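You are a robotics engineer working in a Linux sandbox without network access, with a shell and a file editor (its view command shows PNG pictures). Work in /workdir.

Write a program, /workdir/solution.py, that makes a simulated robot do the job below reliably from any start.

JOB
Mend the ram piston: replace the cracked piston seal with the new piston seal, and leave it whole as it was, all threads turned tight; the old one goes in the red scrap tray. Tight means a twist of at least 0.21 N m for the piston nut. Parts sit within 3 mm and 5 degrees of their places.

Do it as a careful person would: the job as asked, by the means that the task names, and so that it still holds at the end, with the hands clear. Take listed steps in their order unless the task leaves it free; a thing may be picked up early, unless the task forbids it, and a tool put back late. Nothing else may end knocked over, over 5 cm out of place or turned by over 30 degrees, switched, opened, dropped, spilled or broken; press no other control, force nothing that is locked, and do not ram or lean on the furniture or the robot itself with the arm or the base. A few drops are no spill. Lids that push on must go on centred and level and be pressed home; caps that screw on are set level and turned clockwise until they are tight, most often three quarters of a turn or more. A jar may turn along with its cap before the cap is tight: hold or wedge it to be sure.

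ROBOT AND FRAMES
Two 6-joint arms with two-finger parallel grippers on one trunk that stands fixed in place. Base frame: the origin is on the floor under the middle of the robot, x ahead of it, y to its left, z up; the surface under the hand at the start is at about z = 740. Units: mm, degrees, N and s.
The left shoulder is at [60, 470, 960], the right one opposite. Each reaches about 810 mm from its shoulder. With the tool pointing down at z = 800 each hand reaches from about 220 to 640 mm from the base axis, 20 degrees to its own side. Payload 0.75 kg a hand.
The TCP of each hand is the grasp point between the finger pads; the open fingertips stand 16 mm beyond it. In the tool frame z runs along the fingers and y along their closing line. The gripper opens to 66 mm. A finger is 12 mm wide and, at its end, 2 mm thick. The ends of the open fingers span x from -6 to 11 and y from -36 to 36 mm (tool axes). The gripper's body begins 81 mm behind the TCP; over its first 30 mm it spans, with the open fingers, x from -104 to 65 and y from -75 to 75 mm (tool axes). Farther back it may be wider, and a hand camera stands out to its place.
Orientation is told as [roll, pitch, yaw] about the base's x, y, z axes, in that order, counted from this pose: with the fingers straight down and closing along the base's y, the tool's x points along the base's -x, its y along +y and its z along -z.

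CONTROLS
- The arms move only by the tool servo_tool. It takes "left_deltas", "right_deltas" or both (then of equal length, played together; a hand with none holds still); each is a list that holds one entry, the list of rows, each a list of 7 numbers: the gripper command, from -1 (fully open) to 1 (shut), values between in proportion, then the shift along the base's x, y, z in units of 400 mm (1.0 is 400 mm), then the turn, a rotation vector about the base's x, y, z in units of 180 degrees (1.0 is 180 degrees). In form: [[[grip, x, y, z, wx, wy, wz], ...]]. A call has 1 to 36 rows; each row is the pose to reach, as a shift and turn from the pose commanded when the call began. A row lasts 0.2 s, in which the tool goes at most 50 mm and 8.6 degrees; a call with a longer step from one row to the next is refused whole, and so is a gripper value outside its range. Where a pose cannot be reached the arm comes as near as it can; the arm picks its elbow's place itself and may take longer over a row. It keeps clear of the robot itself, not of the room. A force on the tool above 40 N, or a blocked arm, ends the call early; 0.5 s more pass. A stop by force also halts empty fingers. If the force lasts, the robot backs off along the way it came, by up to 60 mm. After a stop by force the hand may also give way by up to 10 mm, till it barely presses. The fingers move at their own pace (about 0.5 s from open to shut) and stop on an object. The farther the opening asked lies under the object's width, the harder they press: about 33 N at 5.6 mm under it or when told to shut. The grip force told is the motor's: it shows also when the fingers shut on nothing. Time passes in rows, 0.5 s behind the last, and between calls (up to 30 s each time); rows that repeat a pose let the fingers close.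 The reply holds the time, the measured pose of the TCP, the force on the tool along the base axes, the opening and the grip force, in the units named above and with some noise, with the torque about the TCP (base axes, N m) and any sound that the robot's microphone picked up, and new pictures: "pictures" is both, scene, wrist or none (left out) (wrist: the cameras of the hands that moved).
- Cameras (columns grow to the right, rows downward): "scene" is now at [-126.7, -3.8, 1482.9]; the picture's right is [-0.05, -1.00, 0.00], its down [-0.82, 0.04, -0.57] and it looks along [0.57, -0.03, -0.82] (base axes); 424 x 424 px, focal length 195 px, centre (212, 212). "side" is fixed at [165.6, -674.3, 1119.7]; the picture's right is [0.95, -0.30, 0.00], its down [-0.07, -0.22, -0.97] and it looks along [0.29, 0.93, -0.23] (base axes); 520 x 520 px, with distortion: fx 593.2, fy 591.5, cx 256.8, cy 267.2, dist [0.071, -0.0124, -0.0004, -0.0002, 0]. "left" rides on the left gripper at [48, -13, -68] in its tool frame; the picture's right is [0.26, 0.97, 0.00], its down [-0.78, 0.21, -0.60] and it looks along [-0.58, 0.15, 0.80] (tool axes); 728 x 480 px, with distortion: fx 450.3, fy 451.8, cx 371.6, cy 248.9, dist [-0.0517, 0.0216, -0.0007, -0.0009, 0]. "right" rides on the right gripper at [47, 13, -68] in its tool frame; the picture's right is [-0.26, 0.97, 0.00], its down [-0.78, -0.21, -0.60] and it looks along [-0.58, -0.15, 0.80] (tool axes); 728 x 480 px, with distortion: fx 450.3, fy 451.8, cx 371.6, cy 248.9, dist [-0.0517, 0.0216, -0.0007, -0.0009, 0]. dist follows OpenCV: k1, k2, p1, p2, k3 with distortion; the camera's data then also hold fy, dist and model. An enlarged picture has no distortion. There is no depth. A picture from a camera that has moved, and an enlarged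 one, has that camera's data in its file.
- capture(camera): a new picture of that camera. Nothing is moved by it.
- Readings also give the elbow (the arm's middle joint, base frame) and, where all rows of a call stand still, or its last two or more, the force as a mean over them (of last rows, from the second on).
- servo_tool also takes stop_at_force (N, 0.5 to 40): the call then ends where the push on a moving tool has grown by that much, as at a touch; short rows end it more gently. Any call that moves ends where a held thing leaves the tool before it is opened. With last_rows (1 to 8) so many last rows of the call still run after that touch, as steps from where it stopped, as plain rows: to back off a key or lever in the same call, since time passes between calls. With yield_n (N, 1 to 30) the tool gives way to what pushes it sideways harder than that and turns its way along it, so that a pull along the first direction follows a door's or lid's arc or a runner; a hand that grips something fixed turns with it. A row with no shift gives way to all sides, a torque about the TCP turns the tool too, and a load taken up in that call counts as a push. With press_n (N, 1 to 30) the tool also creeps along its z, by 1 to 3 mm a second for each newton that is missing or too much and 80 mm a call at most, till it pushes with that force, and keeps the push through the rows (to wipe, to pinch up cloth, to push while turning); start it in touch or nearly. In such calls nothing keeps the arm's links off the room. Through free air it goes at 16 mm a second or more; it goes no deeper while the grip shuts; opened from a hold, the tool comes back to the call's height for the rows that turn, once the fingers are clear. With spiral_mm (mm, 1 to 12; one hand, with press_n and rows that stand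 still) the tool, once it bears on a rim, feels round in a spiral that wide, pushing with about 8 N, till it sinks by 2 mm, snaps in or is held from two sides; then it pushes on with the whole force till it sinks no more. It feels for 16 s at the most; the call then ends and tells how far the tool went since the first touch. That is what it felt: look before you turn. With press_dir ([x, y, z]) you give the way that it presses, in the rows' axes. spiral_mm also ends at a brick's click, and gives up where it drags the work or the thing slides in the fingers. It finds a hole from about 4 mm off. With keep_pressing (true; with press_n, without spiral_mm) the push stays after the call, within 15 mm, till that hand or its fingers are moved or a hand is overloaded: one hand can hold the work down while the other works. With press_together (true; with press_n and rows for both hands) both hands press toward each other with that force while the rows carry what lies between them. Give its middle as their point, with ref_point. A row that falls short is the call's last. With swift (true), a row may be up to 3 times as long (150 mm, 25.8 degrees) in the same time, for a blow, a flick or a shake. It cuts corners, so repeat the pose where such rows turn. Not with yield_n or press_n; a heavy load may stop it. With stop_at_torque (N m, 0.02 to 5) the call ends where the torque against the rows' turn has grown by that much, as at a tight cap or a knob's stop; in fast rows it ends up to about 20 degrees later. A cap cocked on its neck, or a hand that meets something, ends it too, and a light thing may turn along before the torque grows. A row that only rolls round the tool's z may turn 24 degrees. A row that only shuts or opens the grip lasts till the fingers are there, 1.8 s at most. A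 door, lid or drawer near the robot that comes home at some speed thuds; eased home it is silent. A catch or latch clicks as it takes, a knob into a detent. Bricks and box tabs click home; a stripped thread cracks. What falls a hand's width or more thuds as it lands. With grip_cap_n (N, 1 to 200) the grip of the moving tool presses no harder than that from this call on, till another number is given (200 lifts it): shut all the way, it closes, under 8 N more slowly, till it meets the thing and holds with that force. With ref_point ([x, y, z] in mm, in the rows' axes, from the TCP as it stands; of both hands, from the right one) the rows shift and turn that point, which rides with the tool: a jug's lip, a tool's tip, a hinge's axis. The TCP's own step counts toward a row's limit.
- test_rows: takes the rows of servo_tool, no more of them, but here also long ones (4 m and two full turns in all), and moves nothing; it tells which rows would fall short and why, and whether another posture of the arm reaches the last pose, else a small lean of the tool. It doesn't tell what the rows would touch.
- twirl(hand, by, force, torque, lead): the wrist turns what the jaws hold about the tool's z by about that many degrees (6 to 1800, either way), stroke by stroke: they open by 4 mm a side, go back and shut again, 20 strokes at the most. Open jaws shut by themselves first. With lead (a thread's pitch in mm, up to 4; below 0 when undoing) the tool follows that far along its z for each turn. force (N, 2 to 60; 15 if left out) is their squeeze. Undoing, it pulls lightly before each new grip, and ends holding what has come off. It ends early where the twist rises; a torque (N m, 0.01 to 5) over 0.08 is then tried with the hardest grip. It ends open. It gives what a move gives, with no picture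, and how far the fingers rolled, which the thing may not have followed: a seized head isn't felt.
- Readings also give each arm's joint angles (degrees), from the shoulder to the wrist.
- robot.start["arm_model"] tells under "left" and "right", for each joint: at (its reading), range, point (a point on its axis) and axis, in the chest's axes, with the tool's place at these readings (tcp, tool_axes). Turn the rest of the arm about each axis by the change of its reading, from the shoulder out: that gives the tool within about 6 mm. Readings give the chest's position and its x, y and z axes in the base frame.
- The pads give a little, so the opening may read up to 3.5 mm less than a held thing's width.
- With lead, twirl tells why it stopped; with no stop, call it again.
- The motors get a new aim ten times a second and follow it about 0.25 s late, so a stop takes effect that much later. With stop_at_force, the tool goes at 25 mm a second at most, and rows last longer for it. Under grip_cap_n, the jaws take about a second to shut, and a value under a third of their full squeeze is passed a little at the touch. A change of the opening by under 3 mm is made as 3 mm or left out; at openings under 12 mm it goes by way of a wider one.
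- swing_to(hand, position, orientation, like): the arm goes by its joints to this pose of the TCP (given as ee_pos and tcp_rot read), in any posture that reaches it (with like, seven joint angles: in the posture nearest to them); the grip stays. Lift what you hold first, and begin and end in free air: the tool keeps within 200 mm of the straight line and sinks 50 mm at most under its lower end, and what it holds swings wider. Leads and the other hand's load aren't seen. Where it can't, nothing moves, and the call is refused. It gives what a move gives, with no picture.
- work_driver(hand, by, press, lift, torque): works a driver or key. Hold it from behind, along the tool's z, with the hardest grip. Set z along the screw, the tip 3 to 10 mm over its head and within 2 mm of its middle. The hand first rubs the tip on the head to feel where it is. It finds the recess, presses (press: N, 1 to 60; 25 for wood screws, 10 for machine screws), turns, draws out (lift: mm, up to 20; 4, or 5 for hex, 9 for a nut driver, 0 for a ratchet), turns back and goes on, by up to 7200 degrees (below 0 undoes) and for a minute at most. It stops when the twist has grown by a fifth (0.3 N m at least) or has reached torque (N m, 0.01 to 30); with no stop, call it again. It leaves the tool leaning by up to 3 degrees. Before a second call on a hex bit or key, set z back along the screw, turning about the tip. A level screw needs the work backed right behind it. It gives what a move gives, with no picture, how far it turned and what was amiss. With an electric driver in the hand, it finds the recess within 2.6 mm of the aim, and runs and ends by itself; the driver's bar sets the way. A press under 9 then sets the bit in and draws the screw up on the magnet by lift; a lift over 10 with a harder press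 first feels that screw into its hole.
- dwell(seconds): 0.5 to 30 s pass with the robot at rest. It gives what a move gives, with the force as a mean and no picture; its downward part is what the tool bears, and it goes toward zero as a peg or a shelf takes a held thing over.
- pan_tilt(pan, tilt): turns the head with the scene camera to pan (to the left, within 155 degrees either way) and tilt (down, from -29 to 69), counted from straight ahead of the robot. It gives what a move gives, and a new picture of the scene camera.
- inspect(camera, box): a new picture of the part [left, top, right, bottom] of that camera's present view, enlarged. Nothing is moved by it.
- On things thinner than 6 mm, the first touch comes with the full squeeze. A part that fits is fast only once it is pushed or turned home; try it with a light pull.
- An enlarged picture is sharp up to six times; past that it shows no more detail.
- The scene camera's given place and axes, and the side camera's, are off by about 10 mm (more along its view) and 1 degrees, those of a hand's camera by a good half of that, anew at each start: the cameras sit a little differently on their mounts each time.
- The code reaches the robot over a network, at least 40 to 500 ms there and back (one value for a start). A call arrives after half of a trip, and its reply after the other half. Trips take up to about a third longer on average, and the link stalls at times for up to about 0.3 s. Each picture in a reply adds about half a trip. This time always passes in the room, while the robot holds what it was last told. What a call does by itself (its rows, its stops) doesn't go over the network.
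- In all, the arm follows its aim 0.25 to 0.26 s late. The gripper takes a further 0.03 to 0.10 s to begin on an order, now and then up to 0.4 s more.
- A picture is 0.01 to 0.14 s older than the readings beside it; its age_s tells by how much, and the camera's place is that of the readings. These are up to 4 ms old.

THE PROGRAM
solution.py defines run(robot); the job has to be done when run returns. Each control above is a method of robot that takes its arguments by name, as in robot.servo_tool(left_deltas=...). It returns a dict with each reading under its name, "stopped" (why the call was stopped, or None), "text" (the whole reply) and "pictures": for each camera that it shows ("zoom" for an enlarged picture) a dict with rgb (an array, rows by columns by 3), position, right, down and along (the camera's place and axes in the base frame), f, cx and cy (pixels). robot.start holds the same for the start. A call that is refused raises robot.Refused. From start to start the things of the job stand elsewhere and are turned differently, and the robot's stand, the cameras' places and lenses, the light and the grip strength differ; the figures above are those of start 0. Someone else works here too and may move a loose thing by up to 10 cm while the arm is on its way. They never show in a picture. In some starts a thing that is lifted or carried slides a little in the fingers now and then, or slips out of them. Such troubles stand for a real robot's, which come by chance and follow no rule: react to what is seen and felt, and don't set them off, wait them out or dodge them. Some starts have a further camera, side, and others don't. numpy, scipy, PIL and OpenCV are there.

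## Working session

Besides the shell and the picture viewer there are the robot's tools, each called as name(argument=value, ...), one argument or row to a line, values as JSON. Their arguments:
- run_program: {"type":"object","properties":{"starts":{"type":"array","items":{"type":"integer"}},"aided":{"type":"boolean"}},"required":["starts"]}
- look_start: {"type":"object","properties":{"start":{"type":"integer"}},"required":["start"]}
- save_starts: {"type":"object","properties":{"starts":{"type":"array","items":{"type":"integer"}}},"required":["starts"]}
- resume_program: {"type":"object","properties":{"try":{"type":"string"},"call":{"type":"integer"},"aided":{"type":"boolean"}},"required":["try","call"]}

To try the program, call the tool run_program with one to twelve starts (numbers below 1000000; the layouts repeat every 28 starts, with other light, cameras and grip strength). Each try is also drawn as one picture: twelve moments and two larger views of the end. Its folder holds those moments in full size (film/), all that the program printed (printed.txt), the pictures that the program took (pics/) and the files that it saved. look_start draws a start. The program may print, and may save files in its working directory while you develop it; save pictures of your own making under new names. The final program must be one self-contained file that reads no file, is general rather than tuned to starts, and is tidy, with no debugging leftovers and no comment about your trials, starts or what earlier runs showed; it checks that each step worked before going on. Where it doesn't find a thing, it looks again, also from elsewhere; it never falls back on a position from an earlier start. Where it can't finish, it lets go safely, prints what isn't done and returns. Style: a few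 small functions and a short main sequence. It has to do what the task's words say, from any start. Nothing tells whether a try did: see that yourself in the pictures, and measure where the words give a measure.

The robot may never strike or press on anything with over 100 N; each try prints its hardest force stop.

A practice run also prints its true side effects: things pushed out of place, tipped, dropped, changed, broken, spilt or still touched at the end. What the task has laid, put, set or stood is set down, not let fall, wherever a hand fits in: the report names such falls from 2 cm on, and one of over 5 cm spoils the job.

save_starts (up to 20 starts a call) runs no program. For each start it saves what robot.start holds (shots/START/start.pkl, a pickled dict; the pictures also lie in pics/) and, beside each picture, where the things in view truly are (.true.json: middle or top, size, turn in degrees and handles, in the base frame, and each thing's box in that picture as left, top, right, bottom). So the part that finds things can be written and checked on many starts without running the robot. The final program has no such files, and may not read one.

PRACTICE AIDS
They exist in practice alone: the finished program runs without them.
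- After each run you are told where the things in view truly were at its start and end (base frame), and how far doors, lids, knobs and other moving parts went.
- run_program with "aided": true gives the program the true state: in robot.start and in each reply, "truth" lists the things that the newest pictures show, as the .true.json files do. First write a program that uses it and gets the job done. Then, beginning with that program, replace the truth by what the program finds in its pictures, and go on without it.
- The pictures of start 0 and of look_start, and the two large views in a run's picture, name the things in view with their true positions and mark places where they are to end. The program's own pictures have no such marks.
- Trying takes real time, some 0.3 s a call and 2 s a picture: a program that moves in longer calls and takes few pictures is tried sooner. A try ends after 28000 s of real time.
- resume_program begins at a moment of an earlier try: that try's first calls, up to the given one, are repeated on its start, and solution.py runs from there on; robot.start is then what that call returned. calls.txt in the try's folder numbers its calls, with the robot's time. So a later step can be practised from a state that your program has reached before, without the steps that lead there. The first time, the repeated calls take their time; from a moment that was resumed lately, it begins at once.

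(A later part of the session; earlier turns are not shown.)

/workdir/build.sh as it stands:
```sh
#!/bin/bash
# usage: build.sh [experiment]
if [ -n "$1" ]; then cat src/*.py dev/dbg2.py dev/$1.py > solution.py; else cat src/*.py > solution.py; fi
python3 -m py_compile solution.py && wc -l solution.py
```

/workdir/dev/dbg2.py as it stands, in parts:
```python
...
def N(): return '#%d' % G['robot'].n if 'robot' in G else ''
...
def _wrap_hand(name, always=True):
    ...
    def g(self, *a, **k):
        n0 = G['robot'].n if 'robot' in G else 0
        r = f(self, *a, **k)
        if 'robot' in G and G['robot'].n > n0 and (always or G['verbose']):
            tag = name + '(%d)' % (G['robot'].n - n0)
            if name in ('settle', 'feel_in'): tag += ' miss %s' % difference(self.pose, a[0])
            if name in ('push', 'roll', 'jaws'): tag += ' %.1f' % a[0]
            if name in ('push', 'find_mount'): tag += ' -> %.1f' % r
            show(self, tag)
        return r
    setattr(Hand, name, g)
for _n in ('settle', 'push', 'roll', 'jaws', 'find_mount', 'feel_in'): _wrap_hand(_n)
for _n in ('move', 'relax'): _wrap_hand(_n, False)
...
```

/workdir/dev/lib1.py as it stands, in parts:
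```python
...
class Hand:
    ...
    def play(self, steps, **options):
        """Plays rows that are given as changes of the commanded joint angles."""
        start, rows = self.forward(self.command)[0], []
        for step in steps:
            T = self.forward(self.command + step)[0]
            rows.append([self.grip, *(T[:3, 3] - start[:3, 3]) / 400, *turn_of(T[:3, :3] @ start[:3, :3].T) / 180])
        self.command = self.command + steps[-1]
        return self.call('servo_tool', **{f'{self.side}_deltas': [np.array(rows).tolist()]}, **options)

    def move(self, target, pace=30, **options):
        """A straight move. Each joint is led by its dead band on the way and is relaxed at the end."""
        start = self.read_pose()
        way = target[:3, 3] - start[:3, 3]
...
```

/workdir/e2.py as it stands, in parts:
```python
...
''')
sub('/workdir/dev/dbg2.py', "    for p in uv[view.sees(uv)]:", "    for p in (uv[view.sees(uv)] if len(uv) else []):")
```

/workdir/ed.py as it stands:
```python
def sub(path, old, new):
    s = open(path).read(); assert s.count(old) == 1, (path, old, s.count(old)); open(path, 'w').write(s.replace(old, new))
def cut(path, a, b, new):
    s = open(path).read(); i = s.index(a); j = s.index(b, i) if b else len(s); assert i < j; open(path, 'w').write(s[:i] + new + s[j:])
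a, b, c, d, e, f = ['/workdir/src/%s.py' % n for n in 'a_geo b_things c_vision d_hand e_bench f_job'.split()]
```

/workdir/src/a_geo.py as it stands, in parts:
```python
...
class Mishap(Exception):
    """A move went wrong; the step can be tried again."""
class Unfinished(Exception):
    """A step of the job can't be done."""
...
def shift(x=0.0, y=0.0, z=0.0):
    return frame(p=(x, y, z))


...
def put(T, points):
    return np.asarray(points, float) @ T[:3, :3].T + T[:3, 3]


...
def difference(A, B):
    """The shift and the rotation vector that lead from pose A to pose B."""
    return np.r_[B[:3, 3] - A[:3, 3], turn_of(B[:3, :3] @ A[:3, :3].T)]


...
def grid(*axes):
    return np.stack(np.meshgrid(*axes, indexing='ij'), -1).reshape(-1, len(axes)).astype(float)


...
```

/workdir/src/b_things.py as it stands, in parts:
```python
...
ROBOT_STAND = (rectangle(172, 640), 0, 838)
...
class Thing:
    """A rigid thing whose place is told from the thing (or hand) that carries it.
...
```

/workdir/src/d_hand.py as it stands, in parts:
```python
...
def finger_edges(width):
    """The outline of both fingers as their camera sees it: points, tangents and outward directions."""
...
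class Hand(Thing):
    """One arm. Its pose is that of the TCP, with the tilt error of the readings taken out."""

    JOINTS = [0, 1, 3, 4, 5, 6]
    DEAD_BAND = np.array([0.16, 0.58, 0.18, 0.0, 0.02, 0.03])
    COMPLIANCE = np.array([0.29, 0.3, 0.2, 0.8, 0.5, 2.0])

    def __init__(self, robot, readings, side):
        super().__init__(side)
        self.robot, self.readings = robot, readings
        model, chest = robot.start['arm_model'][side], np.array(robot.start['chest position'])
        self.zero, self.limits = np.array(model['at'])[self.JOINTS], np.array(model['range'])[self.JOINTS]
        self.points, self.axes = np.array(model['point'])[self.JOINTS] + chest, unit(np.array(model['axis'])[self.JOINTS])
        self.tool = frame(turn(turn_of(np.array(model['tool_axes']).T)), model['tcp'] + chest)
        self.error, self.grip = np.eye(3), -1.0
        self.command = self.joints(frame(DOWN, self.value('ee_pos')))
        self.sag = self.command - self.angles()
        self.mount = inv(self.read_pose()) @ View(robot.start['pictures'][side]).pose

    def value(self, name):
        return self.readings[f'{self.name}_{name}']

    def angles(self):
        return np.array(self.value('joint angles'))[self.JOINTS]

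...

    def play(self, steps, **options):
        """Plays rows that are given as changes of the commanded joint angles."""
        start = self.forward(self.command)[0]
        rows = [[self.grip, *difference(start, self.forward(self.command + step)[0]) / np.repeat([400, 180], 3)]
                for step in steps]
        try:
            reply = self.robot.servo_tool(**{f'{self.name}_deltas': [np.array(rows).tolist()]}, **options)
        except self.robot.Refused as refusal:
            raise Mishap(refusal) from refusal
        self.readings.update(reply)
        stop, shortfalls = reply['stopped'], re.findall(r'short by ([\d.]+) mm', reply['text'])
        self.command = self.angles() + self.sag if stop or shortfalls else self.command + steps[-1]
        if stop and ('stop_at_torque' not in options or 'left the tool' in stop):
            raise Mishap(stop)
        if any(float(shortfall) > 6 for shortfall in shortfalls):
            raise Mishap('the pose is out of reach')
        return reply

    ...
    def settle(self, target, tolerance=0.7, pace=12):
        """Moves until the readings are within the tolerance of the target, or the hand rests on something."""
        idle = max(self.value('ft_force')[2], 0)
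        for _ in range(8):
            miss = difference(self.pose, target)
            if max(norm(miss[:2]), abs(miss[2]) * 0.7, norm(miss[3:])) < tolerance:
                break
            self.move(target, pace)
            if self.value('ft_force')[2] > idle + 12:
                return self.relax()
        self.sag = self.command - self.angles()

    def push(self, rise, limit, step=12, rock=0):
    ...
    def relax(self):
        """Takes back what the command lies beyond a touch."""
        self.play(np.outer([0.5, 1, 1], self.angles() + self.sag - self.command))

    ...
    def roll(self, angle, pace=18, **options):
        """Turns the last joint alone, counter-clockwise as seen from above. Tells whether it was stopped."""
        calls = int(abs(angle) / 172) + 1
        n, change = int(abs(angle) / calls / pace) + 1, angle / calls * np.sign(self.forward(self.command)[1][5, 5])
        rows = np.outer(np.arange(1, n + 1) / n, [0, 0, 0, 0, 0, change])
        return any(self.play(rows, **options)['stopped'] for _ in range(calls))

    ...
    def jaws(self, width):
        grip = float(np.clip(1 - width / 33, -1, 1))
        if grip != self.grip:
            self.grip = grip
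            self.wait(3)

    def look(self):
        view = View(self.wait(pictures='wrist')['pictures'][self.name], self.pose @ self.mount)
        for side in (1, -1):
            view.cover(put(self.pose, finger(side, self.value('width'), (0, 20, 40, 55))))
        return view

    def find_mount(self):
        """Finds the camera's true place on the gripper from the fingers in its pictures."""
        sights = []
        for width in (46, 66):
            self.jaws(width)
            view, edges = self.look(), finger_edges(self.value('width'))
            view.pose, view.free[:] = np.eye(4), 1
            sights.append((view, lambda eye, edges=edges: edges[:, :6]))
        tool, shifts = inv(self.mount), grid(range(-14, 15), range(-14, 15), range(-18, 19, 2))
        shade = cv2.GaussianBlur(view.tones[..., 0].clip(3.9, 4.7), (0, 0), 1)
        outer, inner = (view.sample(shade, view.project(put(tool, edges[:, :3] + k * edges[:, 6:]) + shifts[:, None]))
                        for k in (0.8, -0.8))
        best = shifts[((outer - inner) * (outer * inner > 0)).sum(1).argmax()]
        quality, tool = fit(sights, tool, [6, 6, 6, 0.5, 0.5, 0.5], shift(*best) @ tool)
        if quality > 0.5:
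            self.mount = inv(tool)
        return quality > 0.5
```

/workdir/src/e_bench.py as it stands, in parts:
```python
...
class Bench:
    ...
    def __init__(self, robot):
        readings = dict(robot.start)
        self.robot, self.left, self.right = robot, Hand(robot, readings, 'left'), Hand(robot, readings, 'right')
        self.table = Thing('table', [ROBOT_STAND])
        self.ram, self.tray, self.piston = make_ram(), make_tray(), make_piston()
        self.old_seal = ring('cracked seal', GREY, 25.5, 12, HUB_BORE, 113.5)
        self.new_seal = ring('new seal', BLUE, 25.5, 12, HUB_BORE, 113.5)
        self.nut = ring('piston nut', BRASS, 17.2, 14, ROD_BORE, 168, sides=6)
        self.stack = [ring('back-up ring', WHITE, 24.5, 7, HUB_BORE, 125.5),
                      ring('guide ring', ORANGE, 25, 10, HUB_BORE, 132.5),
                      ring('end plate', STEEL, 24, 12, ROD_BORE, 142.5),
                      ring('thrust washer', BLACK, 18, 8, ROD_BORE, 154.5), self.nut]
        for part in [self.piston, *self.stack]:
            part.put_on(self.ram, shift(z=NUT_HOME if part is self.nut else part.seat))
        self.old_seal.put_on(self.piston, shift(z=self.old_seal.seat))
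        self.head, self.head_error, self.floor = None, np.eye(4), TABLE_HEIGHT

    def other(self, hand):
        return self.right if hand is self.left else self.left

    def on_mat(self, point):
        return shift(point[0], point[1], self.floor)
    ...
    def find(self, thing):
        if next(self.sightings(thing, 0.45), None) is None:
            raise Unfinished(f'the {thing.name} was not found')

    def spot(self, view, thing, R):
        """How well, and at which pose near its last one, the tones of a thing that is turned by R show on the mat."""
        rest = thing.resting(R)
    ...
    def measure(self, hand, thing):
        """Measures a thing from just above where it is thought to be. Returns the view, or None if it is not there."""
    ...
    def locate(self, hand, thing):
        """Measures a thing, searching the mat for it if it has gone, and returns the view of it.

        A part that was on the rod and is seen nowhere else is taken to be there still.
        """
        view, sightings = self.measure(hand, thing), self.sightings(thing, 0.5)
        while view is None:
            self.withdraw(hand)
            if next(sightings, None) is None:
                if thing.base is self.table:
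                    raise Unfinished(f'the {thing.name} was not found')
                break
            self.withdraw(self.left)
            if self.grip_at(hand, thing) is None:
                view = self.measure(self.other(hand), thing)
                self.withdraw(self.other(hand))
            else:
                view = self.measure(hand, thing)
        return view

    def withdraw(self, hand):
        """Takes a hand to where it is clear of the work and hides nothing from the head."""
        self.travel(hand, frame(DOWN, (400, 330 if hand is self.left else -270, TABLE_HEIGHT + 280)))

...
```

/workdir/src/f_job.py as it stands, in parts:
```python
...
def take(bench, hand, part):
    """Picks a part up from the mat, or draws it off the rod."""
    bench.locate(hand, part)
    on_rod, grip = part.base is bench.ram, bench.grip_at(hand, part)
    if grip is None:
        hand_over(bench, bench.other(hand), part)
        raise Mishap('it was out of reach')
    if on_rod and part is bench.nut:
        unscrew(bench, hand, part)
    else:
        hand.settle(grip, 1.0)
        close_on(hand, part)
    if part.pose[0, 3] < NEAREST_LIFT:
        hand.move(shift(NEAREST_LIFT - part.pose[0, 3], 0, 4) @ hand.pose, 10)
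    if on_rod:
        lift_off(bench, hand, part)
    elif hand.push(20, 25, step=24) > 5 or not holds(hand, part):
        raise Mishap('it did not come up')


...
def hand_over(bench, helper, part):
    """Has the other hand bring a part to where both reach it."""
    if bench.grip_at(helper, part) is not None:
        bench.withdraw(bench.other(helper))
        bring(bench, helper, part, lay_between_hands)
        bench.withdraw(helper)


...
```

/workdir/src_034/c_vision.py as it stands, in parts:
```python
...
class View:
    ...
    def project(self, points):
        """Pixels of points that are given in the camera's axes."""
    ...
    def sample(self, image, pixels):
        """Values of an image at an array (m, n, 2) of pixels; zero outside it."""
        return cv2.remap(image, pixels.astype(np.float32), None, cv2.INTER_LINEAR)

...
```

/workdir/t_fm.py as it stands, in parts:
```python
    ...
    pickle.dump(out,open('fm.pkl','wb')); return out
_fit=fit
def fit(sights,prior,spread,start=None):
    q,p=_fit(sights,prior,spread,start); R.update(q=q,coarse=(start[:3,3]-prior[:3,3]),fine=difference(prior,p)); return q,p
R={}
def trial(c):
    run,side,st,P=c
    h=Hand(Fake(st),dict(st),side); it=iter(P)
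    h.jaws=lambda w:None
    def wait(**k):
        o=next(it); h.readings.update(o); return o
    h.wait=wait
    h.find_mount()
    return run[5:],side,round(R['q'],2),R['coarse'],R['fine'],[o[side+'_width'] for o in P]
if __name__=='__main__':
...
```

```bash
cd /workdir; cp -r src src_035; python3 - <<'E'
exec(open('ed.py').read())
cut(d,'    def find_mount(self):',None,'''    def fit_fingers(self):
        """The tool's pose in the camera's axes, from pictures of the fingers at two openings, and how well it fits."""
        sights = []
        for width in (46, 66):
            self.jaws(width)
            view, edges = self.look(), finger_edges(self.value('width'))
            view.pose, view.free[:] = np.eye(4), 1
            sights.append((view, lambda eye, edges=edges: edges[:, :6]))
        tool, shade = inv(self.mount), cv2.GaussianBlur(view.tones[..., 0].clip(3.9, 4.7), (0, 0), 1)
        fits = []
        for depth in range(-24, 25, 3):
            shifts = grid(range(-14, 15), range(-14, 15), [depth])
            outer, inner = (view.sample(shade, view.project(put(tool, edges[:, :3] + k * edges[:, 6:]) + shifts[:, None]))
                            for k in (0.8, -0.8))
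            best = shifts[((outer - inner) * (outer * inner > 0)).sum(1).argmax()]
            fits.append(fit(sights, tool, [6, 6, 6, 0.5, 0.5, 0.5], shift(*best) @ tool))
        return max(fits, key=itemgetter(0))

    def find_mount(self):
        """Finds the camera's true place on the gripper, turning to another background if need be."""
        for angle in (30, -60, 30):
            quality, tool = self.fit_fingers()
            if quality > 0.7:
                self.mount = inv(tool)
                return
            self.roll(angle)
        raise Unfinished(f'the {self.name} camera does not show its fingers')
''')
sub(d,'''        self.robot, self.readings = robot, readings
''','''        self.robot, self.readings, self.other = robot, readings, None
''')
sub(d,'''        except self.robot.Refused as refusal:
            raise Mishap(refusal) from refusal
''','''        except self.robot.Refused as refusal:
            self.note_rest()
            raise Mishap(refusal) from refusal
''')
sub(d,'''        self.command = self.angles() + self.sag if stop or shortfalls else self.command + steps[-1]
''','''        self.command = self.command + steps[-1]
        if stop or shortfalls:
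            self.note_rest()
        if stop:
            self.other.note_rest()
''')
sub(d,'''    def play(self, steps, **options):''','''    def note_rest(self):
        """Notes that the command is now just what holds the arm where it stands."""
        self.command = self.angles() + self.sag

    def play(self, steps, **options):''')
sub(d,'''            if self.value('ft_force')[2] > idle + 12:
                return self.relax()
        self.sag = self.command - self.angles()
''','''            if self.value('ft_force')[2] > idle + 12 or norm(self.value('ft_force')[:2]) > 22:
                return self.relax()
        self.sag = np.clip(self.command - self.angles(), -self.MOST_SAG, self.MOST_SAG)
        self.note_rest()
''')
sub(d,'''    COMPLIANCE = np.array([0.29, 0.3, 0.2, 0.8, 0.5, 2.0])
''','''    COMPLIANCE = np.array([0.29, 0.3, 0.2, 0.8, 0.5, 2.0])
    MOST_SAG = 2.5
''')
sub(e,'''    def other(self, hand):
        return self.right if hand is self.left else self.left

''','')
sub(e,'''        self.table = Thing('table', [ROBOT_STAND])
''','''        self.left.other, self.right.other = self.right, self.left
        self.table = Thing('table', [ROBOT_STAND])
''')
sub(e,'self.measure(self.other(hand), thing)','self.measure(hand.other, thing)')
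sub(e,'self.withdraw(self.other(hand))','self.withdraw(hand.other)')
sub(f,'bench.other(hand)','hand.other')
sub(f,'bench.other(helper)','helper.other')
sub(e,'''                    raise Unfinished(f'the {thing.name} was not found')
                break
''','''                    raise Unfinished(f'the {thing.name} was not found')
                self.withdraw(self.left)
                return self.measure(hand, thing)
''')
sub('dev/dbg2.py',"if name in ('push', 'find_mount'):","if name == 'push':")
sub('dev/dbg2.py',"for _n in ('settle', 'push', 'roll', 'jaws', 'find_mount', 'feel_in'): _wrap_hand(_n)","""for _n in ('settle', 'push', 'roll', 'jaws', 'feel_in'): _wrap_hand(_n)
_ff = Hand.fit_fingers
def _ff2(self):
    q, T = _ff(self); print('   ', N(), self.name, 'fingers q %.2f' % q, inv(T)[:3, 3]); return q, T
Hand.fit_fingers = _ff2""")
s=open('t_fm.py').read()
s=s.replace("""_fit=fit
def fit(sights,prior,spread,start=None):
    q,p=_fit(sights,prior,spread,start); R.update(q=q,coarse=(start[:3,3]-prior[:3,3]),fine=difference(prior,p)); return q,p
""","").replace("    h.find_mount()\n","    import time; t=time.process_time(); q,p=h.fit_fingers(); R.update(q=q,coarse=time.process_time()-t,fine=difference(inv(h.mount),p))\n")
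open('t_fm.py','w').write(s)
E
time python3 t_fm.py
```

```text
98 median q 0.99
030_start4 left 0.94 0.6565736200000014 [ 3.6  3.9  8.2 -0.4 -0.3  0.1] [45.8, 66.1]
030_start4 right 0.95 0.6862083600000002 [ 4.1 -0.5  3.9  0.1 -0.2 -0.1] [45.8, 66.1]
035_start208 left 0.96 0.6753621900000004 [ 1.6  1.6  7.8  0.1  0.1 -0.4] [45.9, 65.9]
035_start204 right 0.96 0.6554116100000001 [-2.6  4.5 -7.9 -0.3 -0.4 -0.5] [45.8, 66.1]
035_start201 left 0.96 0.6782190799999999 [-0.5  0.  11.5 -0.2 -0.1  0.1] [45.9, 65.9]
034_start33 left 0.96 0.68778044 [ 3.8 -0.7  8.6  0.1  0.  -0.2] [46.0, 65.9]
035_start204 left 0.97 0.67974073 [ 0.2 -0.1 -7.2  0.3 -0.2  0.7] [45.8, 66.1]
035_start202 left 0.97 0.6842944389999999 [ 2.5  0.6 15.1  0.5 -0.4 -0.6] [46.0, 66.0]
034_start31 left 0.97 0.6939069190000016 [-1.3 -2.6 -1.4 -0.2  0.2 -0.5] [45.9, 65.9]
031_start109 right 0.97 0.6553429499999996 [ 1.9  1.2 -8.9  0.1  0.2 -0.2] [46.1, 65.9]
030_start27 right 0.97 0.6598590400000006 [ 6.3 -1.4  5.6  0.1  0.1 -0. ] [45.9, 66.0]
035_start210 left 0.98 0.6545738590000001 [ 4.4  1.  -4.8 -0.1 -0.2  0.1] [46.1, 66.1]
fine sd [2.9 3.5 7.5 0.3 0.3 0.3] max [ 7.1  9.1 19.2  0.8  0.9  0.8]
real	0m35.309s
user	1m7.347s
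sys	0m1.367s
```

```bash
cd /workdir; ./build.sh full; python3 -m pyflakes solution.py 2>/dev/null | head
```

```text
1489 solution.py
```

run_program(
  starts=[212,213,214,215,216,217,218,219,220,221,222,223],
)

```text
start 212: the program ran to its end; ended at 1167 s after 703 calls; force stops 0; side effects: none; picture: runs/036_start212/film.png
truly, at the start (base frame, mm): piston body middle [460.0, 180.0, 854.0], turned -90.0 degrees; guide ring middle [460.0, 180.0, 842.0], turned -90.0 degrees; back-up ring middle [460.0, 180.0, 850.0], turned -90.0 degrees; new piston seal middle [301.0, 202.0, 746.0], turned 48.0 degrees; back-up ring middle [460.0, 180.0, 869.0], turned -90.0 degrees; guide ring middle [460.0, 180.0, 878.0], turned -90.0 degrees; piston end plate middle [460.0, 180.0, 888.0], turned -90.0 degrees; thrust washer middle [460.0, 180.0, 898.0], turned -90.0 degrees; piston nut middle [460.0, 180.0, 909.0], turned -90.0 degrees; cracked piston seal middle [460.0, 180.0, 860.0], turned -90.0 degrees; scrap top [460.0, -105.0, 744.0], turned -90.0 degrees; red scrap tray middle [460.0, -105.0, 757.0], turned -90.0 degrees; leaflet middle [675.0, 163.0, 873.0], turned -76.0 degrees
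truly, at the end (base frame, mm): piston body middle [460.0, 180.0, 854.0], turned -87.0 degrees; guide ring middle [460.0, 179.0, 842.0], turned -87.0 degrees; back-up ring middle [460.0, 179.0, 850.0], turned -87.0 degrees; new piston seal middle [460.0, 180.0, 860.0], turned 46.0 degrees; back-up ring middle [460.0, 180.0, 869.0], turned -77.0 degrees; guide ring middle [460.0, 180.0, 878.0], turned -91.0 degrees; piston end plate middle [460.0, 180.0, 888.0], turned -91.0 degrees; thrust washer middle [461.0, 180.0, 898.0], turned -90.0 degrees; piston nut middle [460.0, 180.0, 909.0], turned -161.0 degrees; cracked piston seal middle [452.0, -109.0, 750.0], turned -172.0 degrees; scrap top [463.0, -103.0, 744.0], turned -90.0 degrees; red scrap tray middle [463.0, -103.0, 757.0], turned -90.0 degrees; leaflet middle [675.0, 163.0, 873.0], turned -76.0 degrees

start 213: the program ran to its end; ended at 1148 s after 715 calls; force stops 0; side effects: none; picture: runs/036_start213/film.png
truly, at the start (base frame, mm): piston body middle [460.0, 180.0, 854.0], turned -90.0 degrees; guide ring middle [460.0, 180.0, 842.0], turned -90.0 degrees; back-up ring middle [460.0, 180.0, 850.0], turned -90.0 degrees; new piston seal middle [501.0, 330.0, 746.0], turned -4.0 degrees; back-up ring middle [460.0, 180.0, 869.0], turned -90.0 degrees; guide ring middle [460.0, 180.0, 878.0], turned -90.0 degrees; piston end plate middle [460.0, 180.0, 888.0], turned -90.0 degrees; thrust washer middle [460.0, 180.0, 898.0], turned -90.0 degrees; piston nut middle [460.0, 180.0, 909.0], turned -90.0 degrees; cracked piston seal middle [460.0, 180.0, 860.0], turned -90.0 degrees; scrap top [460.0, -105.0, 744.0], turned -90.0 degrees; red scrap tray middle [460.0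, -105.0, 757.0], turned -90.0 degrees; leaflet middle [712.0, 197.0, 873.0], turned -93.0 degrees
truly, at the end (base frame, mm): piston body middle [460.0, 180.0, 854.0], turned -89.0 degrees; guide ring middle [461.0, 179.0, 842.0], turned -89.0 degrees; back-up ring middle [461.0, 179.0, 850.0], turned -89.0 degrees; new piston seal middle [460.0, 180.0, 860.0], turned 43.0 degrees; back-up ring middle [461.0, 179.0, 869.0], turned -90.0 degrees; guide ring middle [460.0, 179.0, 878.0], turned -90.0 degrees; piston end plate middle [460.0, 180.0, 888.0], turned -90.0 degrees; thrust washer middle [460.0, 181.0, 898.0], turned -90.0 degrees; piston nut middle [460.0, 180.0, 909.0], turned -164.0 degrees; cracked piston seal middle [467.0, -98.0, 750.0], turned 178.0 degrees; scrap top [460.0, -105.0, 744.0], turned -90.0 degrees; red scrap tray middle [460.0, -105.0, 757.0], turned -90.0 degrees; leaflet middle [712.0, 197.0, 873.0], turned -93.0 degrees

start 214: the program ran to its end; ended at 729 s after 391 calls; force stops 0; side effects: none; picture: runs/036_start214/film.png
truly, at the start (base frame, mm): piston body middle [460.0, 180.0, 854.0], turned -90.0 degrees; guide ring middle [460.0, 180.0, 842.0], turned -90.0 degrees; back-up ring middle [460.0, 180.0, 850.0], turned -90.0 degrees; new piston seal middle [397.0, 346.0, 746.0], turned 131.0 degrees; back-up ring middle [460.0, 180.0, 869.0], turned -90.0 degrees; guide ring middle [460.0, 180.0, 878.0], turned -90.0 degrees; piston end plate middle [460.0, 180.0, 888.0], turned -90.0 degrees; thrust washer middle [460.0, 180.0, 898.0], turned -90.0 degrees; piston nut middle [460.0, 180.0, 909.0], turned -90.0 degrees; cracked piston seal middle [460.0, 180.0, 860.0], turned -90.0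 degrees; scrap top [460.0, -105.0, 744.0], turned -90.0 degrees; red scrap tray middle [460.0, -105.0, 757.0], turned -90.0 degrees; leaflet middle [663.0, 57.0, 873.0], turned -91.0 degrees
truly, at the end (base frame, mm): piston body middle [307.0, 4.0, 769.0], turned -88.0 degrees; guide ring middle [308.0, 4.0, 757.0], turned -90.0 degrees; back-up ring middle [308.0, 4.0, 765.0], turned -90.0 degrees; new piston seal middle [397.0, 346.0, 746.0], turned 131.0 degrees; back-up ring middle [287.0, 300.0, 743.0], turned -90.0 degrees; guide ring middle [285.0, 209.0, 745.0], turned -89.0 degrees; piston end plate middle [460.0, 317.0, 746.0], turned -90.0 degrees; thrust washer middle [355.0, 250.0, 744.0], turned -89.0 degrees; piston nut middle [432.0, 49.0, 747.0], turned -152.0 degrees; cracked piston seal middle [461.0, -108.0, 750.0], turned 170.0 degrees; scrap top [461.0, -105.0, 744.0], turned -90.0 degrees; red scrap tray middle [461.0, -105.0, 757.0], turned -90.0 degrees; leaflet middle [663.0, 57.0, 873.0], turned -91.0 degrees

start 215: the program ran to its end; ended at 1405 s after 735 calls; force stops 0; side effects: none; picture: runs/036_start215/film.png
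truly, at the start (base frame, mm): piston body middle [460.0, 180.0, 854.0], turned -90.0 degrees; guide ring middle [460.0, 180.0, 842.0], turned -90.0 degrees; back-up ring middle [460.0, 180.0, 850.0], turned -90.0 degrees; new piston seal middle [584.0, 423.0, 746.0], turned -166.0 degrees; back-up ring middle [460.0, 180.0, 869.0], turned -90.0 degrees; guide ring middle [460.0, 180.0, 878.0], turned -90.0 degrees; piston end plate middle [460.0, 180.0, 888.0], turned -90.0 degrees; thrust washer middle [460.0, 180.0, 898.0], turned -90.0 degrees; piston nut middle [460.0, 180.0, 909.0], turned -90.0 degrees; cracked piston seal middle [460.0, 180.0, 860.0], turned -90.0 degrees; scrap top [460.0, -105.0, 744.0], turned -90.0 degrees; red scrap tray middle [460.0, -105.0, 757.0], turned -90.0 degrees
truly, at the end (base frame, mm): piston body middle [460.0, 180.0, 854.0], turned -84.0 degrees; guide ring middle [460.0, 179.0, 842.0], turned -85.0 degrees; back-up ring middle [460.0, 179.0, 850.0], turned -85.0 degrees; new piston seal middle [460.0, 179.0, 860.0], turned -142.0 degrees; back-up ring middle [459.0, 180.0, 869.0], turned -94.0 degrees; guide ring middle [460.0, 180.0, 878.0], turned -90.0 degrees; piston end plate middle [460.0, 180.0, 888.0], turned -84.0 degrees; thrust washer middle [459.0, 180.0, 898.0], turned -91.0 degrees; piston nut middle [460.0, 180.0, 909.0], turned -176.0 degrees; cracked piston seal middle [444.0, -119.0, 750.0], turned -168.0 degrees; scrap top [462.0, -105.0, 744.0], turned -90.0 degrees; red scrap tray middle [462.0, -105.0, 757.0], turned -90.0 degrees; leaflet middle [707.0, 84.0, 873.0], turned -102.0 degrees

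start 216: the program ran to its end; ended at 1215 s after 754 calls; force stops 0; side effects: none; picture: runs/036_start216/film.png
truly, at the start (base frame, mm): piston body middle [460.0, 130.0, 854.0], turned -90.0 degrees; guide ring middle [460.0, 130.0, 842.0], turned -90.0 degrees; back-up ring middle [460.0, 130.0, 850.0], turned -90.0 degrees; new piston seal middle [573.0, 195.0, 746.0], turned 98.0 degrees; back-up ring middle [460.0, 130.0, 869.0], turned -90.0 degrees; guide ring middle [460.0, 130.0, 878.0], turned -90.0 degrees; piston end plate middle [460.0, 130.0, 888.0], turned -90.0 degrees; thrust washer middle [460.0, 130.0, 898.0], turned -90.0 degrees; piston nut middle [460.0, 130.0, 909.0], turned -90.0 degrees; cracked piston seal middle [460.0, 130.0, 860.0], turned -90.0 degrees; scrap top [460.0, -155.0, 744.0], turned -90.0 degrees; red scrap tray middle [460.0, -155.0, 757.0], turned -90.0 degrees
truly, at the end (base frame, mm): piston body middle [460.0, 130.0, 854.0], turned -90.0 degrees; guide ring middle [460.0, 129.0, 842.0], turned -89.0 degrees; back-up ring middle [460.0, 129.0, 850.0], turned -89.0 degrees; new piston seal middle [460.0, 129.0, 860.0], turned 141.0 degrees; back-up ring middle [459.0, 129.0, 869.0], turned -90.0 degrees; guide ring middle [459.0, 130.0, 878.0], turned -90.0 degrees; piston end plate middle [460.0, 130.0, 888.0], turned -91.0 degrees; thrust washer middle [460.0, 130.0, 898.0], turned -90.0 degrees; piston nut middle [460.0, 130.0, 909.0], turned -58.0 degrees; cracked piston seal middle [459.0, -156.0, 750.0], turned -177.0 degrees; scrap top [461.0, -155.0, 744.0], turned -90.0 degrees; red scrap tray middle [461.0, -155.0, 757.0], turned -90.0 degrees; leaflet middle [779.0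, 182.0, 873.0], turned -92.0 degrees

start 217: the program ran to its end; ended at 1305 s after 763 calls; force stops 0; side effects: none; picture: runs/036_start217/film.png
truly, at the start (base frame, mm): piston body middle [460.0, 180.0, 854.0], turned -90.0 degrees; guide ring middle [460.0, 180.0, 842.0], turned -90.0 degrees; back-up ring middle [460.0, 180.0, 850.0], turned -90.0 degrees; new piston seal middle [522.0, 297.0, 746.0], turned 29.0 degrees; back-up ring middle [460.0, 180.0, 869.0], turned -90.0 degrees; guide ring middle [460.0, 180.0, 878.0], turned -90.0 degrees; piston end plate middle [460.0, 180.0, 888.0], turned -90.0 degrees; thrust washer middle [460.0, 180.0, 898.0], turned -90.0 degrees; piston nut middle [460.0, 180.0, 909.0], turned -90.0 degrees; cracked piston seal middle [460.0, 180.0, 860.0], turned -90.0 degrees; scrap top [460.0, -105.0, 744.0], turned -90.0 degrees; red scrap tray middle [460.0, -105.0, 757.0], turned -90.0 degrees
truly, at the end (base frame, mm): piston body middle [460.0, 180.0, 854.0], turned -91.0 degrees; guide ring middle [460.0, 180.0, 842.0], turned -91.0 degrees; back-up ring middle [460.0, 180.0, 850.0], turned -91.0 degrees; new piston seal middle [460.0, 179.0, 860.0], turned 45.0 degrees; back-up ring middle [460.0, 180.0, 869.0], turned -90.0 degrees; guide ring middle [460.0, 179.0, 878.0], turned -90.0 degrees; piston end plate middle [460.0, 180.0, 888.0], turned -90.0 degrees; thrust washer middle [460.0, 179.0, 898.0], turned -90.0 degrees; piston nut middle [460.0, 180.0, 909.0], turned -175.0 degrees; cracked piston seal middle [461.0, -103.0, 750.0], turned 177.0 degrees; scrap top [460.0, -105.0, 744.0], turned -90.0 degrees; red scrap tray middle [460.0, -105.0, 757.0], turned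 -90.0 degrees; leaflet middle [728.0, 220.0, 873.0], turned -98.0 degrees

start 218: the program ran to its end; ended at 1212 s after 751 calls; force stops 0; side effects: none; picture: runs/036_start218/film.png
truly, at the start (base frame, mm): piston body middle [460.0, 180.0, 854.0], turned -90.0 degrees; guide ring middle [460.0, 180.0, 842.0], turned -90.0 degrees; back-up ring middle [460.0, 180.0, 850.0], turned -90.0 degrees; new piston seal middle [342.0, 287.0, 746.0], turned -158.0 degrees; back-up ring middle [460.0, 180.0, 869.0], turned -90.0 degrees; guide ring middle [460.0, 180.0, 878.0], turned -90.0 degrees; piston end plate middle [460.0, 180.0, 888.0], turned -90.0 degrees; thrust washer middle [460.0, 180.0, 898.0], turned -90.0 degrees; piston nut middle [460.0, 180.0, 909.0], turned -90.0 degrees; cracked piston seal middle [460.0, 180.0, 860.0], turned -90.0 degrees; scrap top [460.0, -105.0, 744.0], turned -90.0 degrees; red scrap tray middle [460.0, -105.0, 757.0], turned -90.0 degrees
truly, at the end (base frame, mm): piston body middle [460.0, 180.0, 854.0], turned -101.0 degrees; guide ring middle [460.0, 180.0, 842.0], turned -103.0 degrees; back-up ring middle [460.0, 180.0, 850.0], turned -103.0 degrees; new piston seal middle [460.0, 180.0, 860.0], turned -161.0 degrees; back-up ring middle [460.0, 179.0, 869.0], turned -102.0 degrees; guide ring middle [460.0, 180.0, 878.0], turned -92.0 degrees; piston end plate middle [460.0, 180.0, 888.0], turned -94.0 degrees; thrust washer middle [461.0, 180.0, 898.0], turned -91.0 degrees; piston nut middle [460.0, 180.0, 909.0], turned -174.0 degrees; cracked piston seal middle [463.0, -100.0, 750.0], turned 172.0 degrees; scrap top [460.0, -105.0, 744.0], turned -90.0 degrees; red scrap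 tray middle [460.0, -105.0, 757.0], turned -90.0 degrees; leaflet middle [744.0, 152.0, 873.0], turned -70.0 degrees

start 219: the program ran to its end; ended at 1303 s after 731 calls; force stops 0; side effects: none; picture: runs/036_start219/film.png
truly, at the start (base frame, mm): piston body middle [460.0, 180.0, 854.0], turned -90.0 degrees; guide ring middle [460.0, 180.0, 842.0], turned -90.0 degrees; back-up ring middle [460.0, 180.0, 850.0], turned -90.0 degrees; new piston seal middle [458.0, 355.0, 746.0], turned 130.0 degrees; back-up ring middle [460.0, 180.0, 869.0], turned -90.0 degrees; guide ring middle [460.0, 180.0, 878.0], turned -90.0 degrees; piston end plate middle [460.0, 180.0, 888.0], turned -90.0 degrees; thrust washer middle [460.0, 180.0, 898.0], turned -90.0 degrees; piston nut middle [460.0, 180.0, 909.0], turned -90.0 degrees; cracked piston seal middle [460.0, 180.0, 860.0], turned -90.0 degrees; scrap top [460.0, -105.0, 744.0], turned -90.0 degrees; red scrap tray middle [460.0, -105.0, 757.0], turned -90.0 degrees
truly, at the end (base frame, mm): piston body middle [460.0, 180.0, 854.0], turned -94.0 degrees; guide ring middle [460.0, 179.0, 842.0], turned -94.0 degrees; back-up ring middle [460.0, 179.0, 850.0], turned -94.0 degrees; new piston seal middle [460.0, 179.0, 860.0], turned 139.0 degrees; back-up ring middle [460.0, 179.0, 869.0], turned -90.0 degrees; guide ring middle [460.0, 179.0, 878.0], turned -90.0 degrees; piston end plate middle [460.0, 180.0, 888.0], turned -91.0 degrees; thrust washer middle [460.0, 179.0, 898.0], turned -90.0 degrees; piston nut middle [460.0, 180.0, 909.0], turned -160.0 degrees; cracked piston seal middle [456.0, -113.0, 750.0], turned -179.0 degrees; scrap top [460.0, -105.0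, 744.0], turned -90.0 degrees; red scrap tray middle [460.0, -105.0, 757.0], turned -90.0 degrees; leaflet middle [723.0, 288.0, 873.0], turned -88.0 degrees

start 220: the program ran to its end; ended at 1333 s after 743 calls; force stops 0; side effects: none; picture: runs/036_start220/film.png
truly, at the start (base frame, mm): piston body middle [460.0, 180.0, 854.0], turned -90.0 degrees; guide ring middle [460.0, 180.0, 842.0], turned -90.0 degrees; back-up ring middle [460.0, 180.0, 850.0], turned -90.0 degrees; new piston seal middle [526.0, 376.0, 746.0], turned -17.0 degrees; back-up ring middle [460.0, 180.0, 869.0], turned -90.0 degrees; guide ring middle [460.0, 180.0, 878.0], turned -90.0 degrees; piston end plate middle [460.0, 180.0, 888.0], turned -90.0 degrees; thrust washer middle [460.0, 180.0, 898.0], turned -90.0 degrees; piston nut middle [460.0, 180.0, 909.0], turned -90.0 degrees; cracked piston seal middle [460.0, 180.0, 860.0], turned -90.0 degrees; scrap top [460.0, -105.0, 744.0], turned -90.0 degrees; red scrap tray middle [460.0, -105.0, 757.0], turned -90.0 degrees
truly, at the end (base frame, mm): piston body middle [460.0, 180.0, 854.0], turned -104.0 degrees; guide ring middle [460.0, 180.0, 842.0], turned -102.0 degrees; back-up ring middle [460.0, 180.0, 850.0], turned -102.0 degrees; new piston seal middle [460.0, 179.0, 860.0], turned -14.0 degrees; back-up ring middle [460.0, 179.0, 869.0], turned -90.0 degrees; guide ring middle [460.0, 180.0, 878.0], turned -91.0 degrees; piston end plate middle [460.0, 180.0, 888.0], turned -95.0 degrees; thrust washer middle [459.0, 180.0, 898.0], turned -91.0 degrees; piston nut middle [460.0, 180.0, 909.0], turned -159.0 degrees; cracked piston seal middle [460.0, -106.0, 750.0], turned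 166.0 degrees; scrap top [460.0, -105.0, 744.0], turned -90.0 degrees; red scrap tray middle [460.0, -105.0, 757.0], turned -90.0 degrees; leaflet middle [714.0, 160.0, 873.0], turned -80.0 degrees

start 221: the program ran to its end; ended at 1408 s after 765 calls; force stops 0; side effects: none; picture: runs/036_start221/film.png
truly, at the start (base frame, mm): piston body middle [460.0, 180.0, 854.0], turned -90.0 degrees; guide ring middle [460.0, 180.0, 842.0], turned -90.0 degrees; back-up ring middle [460.0, 180.0, 850.0], turned -90.0 degrees; new piston seal middle [418.0, 301.0, 746.0], turned 103.0 degrees; back-up ring middle [460.0, 180.0, 869.0], turned -90.0 degrees; guide ring middle [460.0, 180.0, 878.0], turned -90.0 degrees; piston end plate middle [460.0, 180.0, 888.0], turned -90.0 degrees; thrust washer middle [460.0, 180.0, 898.0], turned -90.0 degrees; piston nut middle [460.0, 180.0, 909.0], turned -90.0 degrees; cracked piston seal middle [460.0, 180.0, 860.0], turned -90.0 degrees; scrap top [460.0, -105.0, 744.0], turned -90.0 degrees; red scrap tray middle [460.0, -105.0, 757.0], turned -90.0 degrees
truly, at the end (base frame, mm): piston body middle [460.0, 180.0, 854.0], turned -104.0 degrees; guide ring middle [460.0, 179.0, 842.0], turned -105.0 degrees; back-up ring middle [461.0, 179.0, 850.0], turned -105.0 degrees; new piston seal middle [460.0, 179.0, 860.0], turned 106.0 degrees; back-up ring middle [460.0, 180.0, 869.0], turned -103.0 degrees; guide ring middle [460.0, 179.0, 878.0], turned -102.0 degrees; piston end plate middle [460.0, 180.0, 888.0], turned -95.0 degrees; thrust washer middle [460.0, 180.0, 898.0], turned -45.0 degrees; piston nut middle [460.0, 180.0, 909.0], turned -161.0 degrees; cracked piston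 seal middle [470.0, -118.0, 750.0], turned 165.0 degrees; scrap top [460.0, -105.0, 744.0], turned -90.0 degrees; red scrap tray middle [460.0, -105.0, 757.0], turned -90.0 degrees; leaflet middle [734.0, 180.0, 873.0], turned -108.0 degrees

start 222: the program ran to its end; ended at 1427 s after 831 calls; force stops 1, the hardest at 40 N; side effects: none; picture: runs/036_start222/film.png
truly, at the start (base frame, mm): piston body middle [460.0, 130.0, 854.0], turned -90.0 degrees; guide ring middle [460.0, 130.0, 842.0], turned -90.0 degrees; back-up ring middle [460.0, 130.0, 850.0], turned -90.0 degrees; new piston seal middle [531.0, 7.0, 746.0], turned -136.0 degrees; back-up ring middle [460.0, 130.0, 869.0], turned -90.0 degrees; guide ring middle [460.0, 130.0, 878.0], turned -90.0 degrees; piston end plate middle [460.0, 130.0, 888.0], turned -90.0 degrees; thrust washer middle [460.0, 130.0, 898.0], turned -90.0 degrees; piston nut middle [460.0, 130.0, 909.0], turned -90.0 degrees; cracked piston seal middle [460.0, 130.0, 860.0], turned -90.0 degrees; scrap top [460.0, -155.0, 744.0], turned -90.0 degrees; red scrap tray middle [460.0, -155.0, 757.0], turned -90.0 degrees
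truly, at the end (base frame, mm): piston body middle [460.0, 130.0, 854.0], turned -79.0 degrees; guide ring middle [460.0, 129.0, 842.0], turned -78.0 degrees; back-up ring middle [459.0, 130.0, 850.0], turned -78.0 degrees; new piston seal middle [460.0, 130.0, 860.0], turned -137.0 degrees; back-up ring middle [460.0, 130.0, 869.0], turned -90.0 degrees; guide ring middle [460.0, 130.0, 878.0], turned -90.0 degrees; piston end plate middle [460.0, 130.0, 888.0], turned -90.0 degrees; thrust washer middle [460.0, 130.0, 898.0], turned -89.0 degrees; piston nut middle [460.0, 130.0, 909.0], turned -167.0 degrees; cracked piston seal middle [481.0, -169.0, 750.0], turned -174.0 degrees; scrap top [462.0, -154.0, 744.0], turned -90.0 degrees; red scrap tray middle [462.0, -154.0, 757.0], turned -90.0 degrees

start 223: the program ran to its end; ended at 1203 s after 739 calls; force stops 0; side effects: none; picture: runs/036_start223/film.png
truly, at the start (base frame, mm): piston body middle [460.0, 130.0, 854.0], turned -90.0 degrees; guide ring middle [460.0, 130.0, 842.0], turned -90.0 degrees; back-up ring middle [460.0, 130.0, 850.0], turned -90.0 degrees; new piston seal middle [370.0, 266.0, 746.0], turned -18.0 degrees; back-up ring middle [460.0, 130.0, 869.0], turned -90.0 degrees; guide ring middle [460.0, 130.0, 878.0], turned -90.0 degrees; piston end plate middle [460.0, 130.0, 888.0], turned -90.0 degrees; thrust washer middle [460.0, 130.0, 898.0], turned -90.0 degrees; piston nut middle [460.0, 130.0, 909.0], turned -90.0 degrees; cracked piston seal middle [460.0, 130.0, 860.0], turned -90.0 degrees; scrap top [460.0, -155.0, 744.0], turned -90.0 degrees; red scrap tray middle [460.0, -155.0, 757.0], turned -90.0 degrees
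truly, at the end (base frame, mm): piston body middle [460.0, 130.0, 854.0], turned -88.0 degrees; guide ring middle [460.0, 130.0, 842.0], turned -88.0 degrees; back-up ring middle [460.0, 130.0, 850.0], turned -88.0 degrees; new piston seal middle [460.0, 130.0, 860.0], turned -17.0 degrees; back-up ring middle [460.0, 130.0, 869.0], turned -104.0 degrees; guide ring middle [459.0, 131.0, 878.0], turned -89.0 degrees; piston end plate middle [460.0, 130.0, 888.0], turned -91.0 degrees; thrust washer middle [460.0, 130.0, 898.0], turned -90.0 degrees; piston nut middle [460.0, 130.0, 909.0], turned -163.0 degrees; cracked piston seal middle [465.0, -155.0, 750.0], turned 179.0 degrees; scrap top [461.0, -155.0, 744.0], turned -90.0 degrees; red scrap tray middle [461.0, -155.0, 757.0], turned -90.0 degrees; leaflet middle [706.0, 245.0, 873.0], turned -108.0 degrees
```

```bash
cd /workdir; for s in 212 213 214 215 216 217 218 219 220 221 222 223; do echo "== $s $(grep -h 'fingers q' runs/036_start$s/printed.txt | awk '{printf "%s %s  ",$2,$5}')"; grep -v '^$' runs/036_start$s/printed.txt | grep -E '^[a-zA-Z]|!!' | grep -v "KEEP\|^cpu\|torque against\|twist" | cut -c1-180; done
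```

```text
== 212 right 0.99  left 1.00  
   !! #691 stopped in row 12 (left hand): the torque grew by the amount asked; the commanded pose is now the measured one []
== 213 right 1.00  left 1.00  
   !! #703 stopped in row 13 (left hand): the torque grew by the amount asked; the commanded pose is now the measured one []
== 214 right 0.98  left 1.00  
   !! #215 stopped in row 4 (left hand): the held thing left the tool; the commanded pose is now the measured one []
piston body: stopped in row 4 (left hand): the held thing left the tool; the commanded pose is now the measured one; trying again
Stopped: the piston body was not found. Not done: build up, tighten nut
== 215 right 0.99  left 1.00  
new seal: it sat askew in the fingers; trying again
   !! #620 stopped in row 9 (left hand): the held thing left the tool; the commanded pose is now the measured one ['heard: thud']
piston nut: stopped in row 9 (left hand): the held thing left the tool; the commanded pose is now the measured one; trying again
   !! #724 stopped in row 13 (left hand): the torque grew by the amount asked; the commanded pose is now the measured one []
== 216 right 0.99  left 0.97  
   !! #87 stopped in row 6 (left hand): the held thing left the tool; the commanded pose is now the measured one ['heard: thud']
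piston nut: stopped in row 6 (left hand): the held thing left the tool; the commanded pose is now the measured one; trying again
new seal: it sat askew in the fingers; trying again
back-up ring: the jaws missed it; trying again
   !! #744 stopped in row 13 (left hand): the torque grew by the amount asked; the commanded pose is now the measured one []
== 217 right 1.00  left 0.99  
new seal: it sat askew in the fingers; trying again
new seal: it sat askew in the fingers; trying again
   !! #752 stopped in row 13 (left hand): the torque grew by the amount asked; the commanded pose is now the measured one []
== 218 right 0.98  left 1.00  
piston body: it did not come off the rod; trying again
guide ring: it sat askew in the fingers; trying again
   !! #740 stopped in row 13 (left hand): the torque grew by the amount asked; the commanded pose is now the measured one []
== 219 right 1.00  left 0.96  
   !! #565 stopped in row 4 (left hand): the held thing left the tool; the commanded pose is now the measured one []
thrust washer: stopped in row 4 (left hand): the held thing left the tool; the commanded pose is now the measured one; trying again
   !! #719 stopped in row 13 (left hand): the torque grew by the amount asked; the commanded pose is now the measured one []
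== 220 right 1.00  left 0.98  
   !! #325 stopped in row 5 (left hand): the held thing left the tool; the commanded pose is now the measured one []
piston body: stopped in row 5 (left hand): the held thing left the tool; the commanded pose is now the measured one; trying again
new seal: it sat askew in the fingers; trying again
   !! #732 stopped in row 13 (left hand): the torque grew by the amount asked; the commanded pose is now the measured one []
== 221 right 0.99  left 1.00  
   !! #98 stopped in row 6 (left hand): the held thing left the tool; the commanded pose is now the measured one []
thrust washer: stopped in row 6 (left hand): the held thing left the tool; the commanded pose is now the measured one; trying again
   !! #452 stopped in row 3 (left hand): the held thing left the tool; the commanded pose is now the measured one []
back-up ring: stopped in row 3 (left hand): the held thing left the tool; the commanded pose is now the measured one; trying again
   !! #470 stopped in row 5 (left hand): the held thing left the tool; the commanded pose is now the measured one []
back-up ring: stopped in row 5 (left hand): the held thing left the tool; the commanded pose is now the measured one; trying again
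   !! #490 stopped in row 2 (left hand): the held thing left the tool; the commanded pose is now the measured one []
back-up ring: stopped in row 2 (left hand): the held thing left the tool; the commanded pose is now the measured one; trying again
   !! #752 stopped in row 13 (left hand): the torque grew by the amount asked; the commanded pose is now the measured one []
== 222 right 0.99  left 1.00  
   !! #289 stopped in row 6 (left hand): the force on the tool passed its limit at 40 N (the readings are from after the stop); the commanded pose is now the measured one []
cracked seal: stopped in row 6 (left hand): the force on the tool passed its limit at 40 N (the readings are from after the stop); the commanded pose is now the measured one; tryin
new seal: it sat askew in the fingers; trying again
   !! #819 stopped in row 13 (left hand): the torque grew by the amount asked; the commanded pose is now the measured one []
== 223 right 0.98  left 1.00  
   !! #727 stopped in row 12 (left hand): the torque grew by the amount asked; the commanded pose is now the measured one []
```

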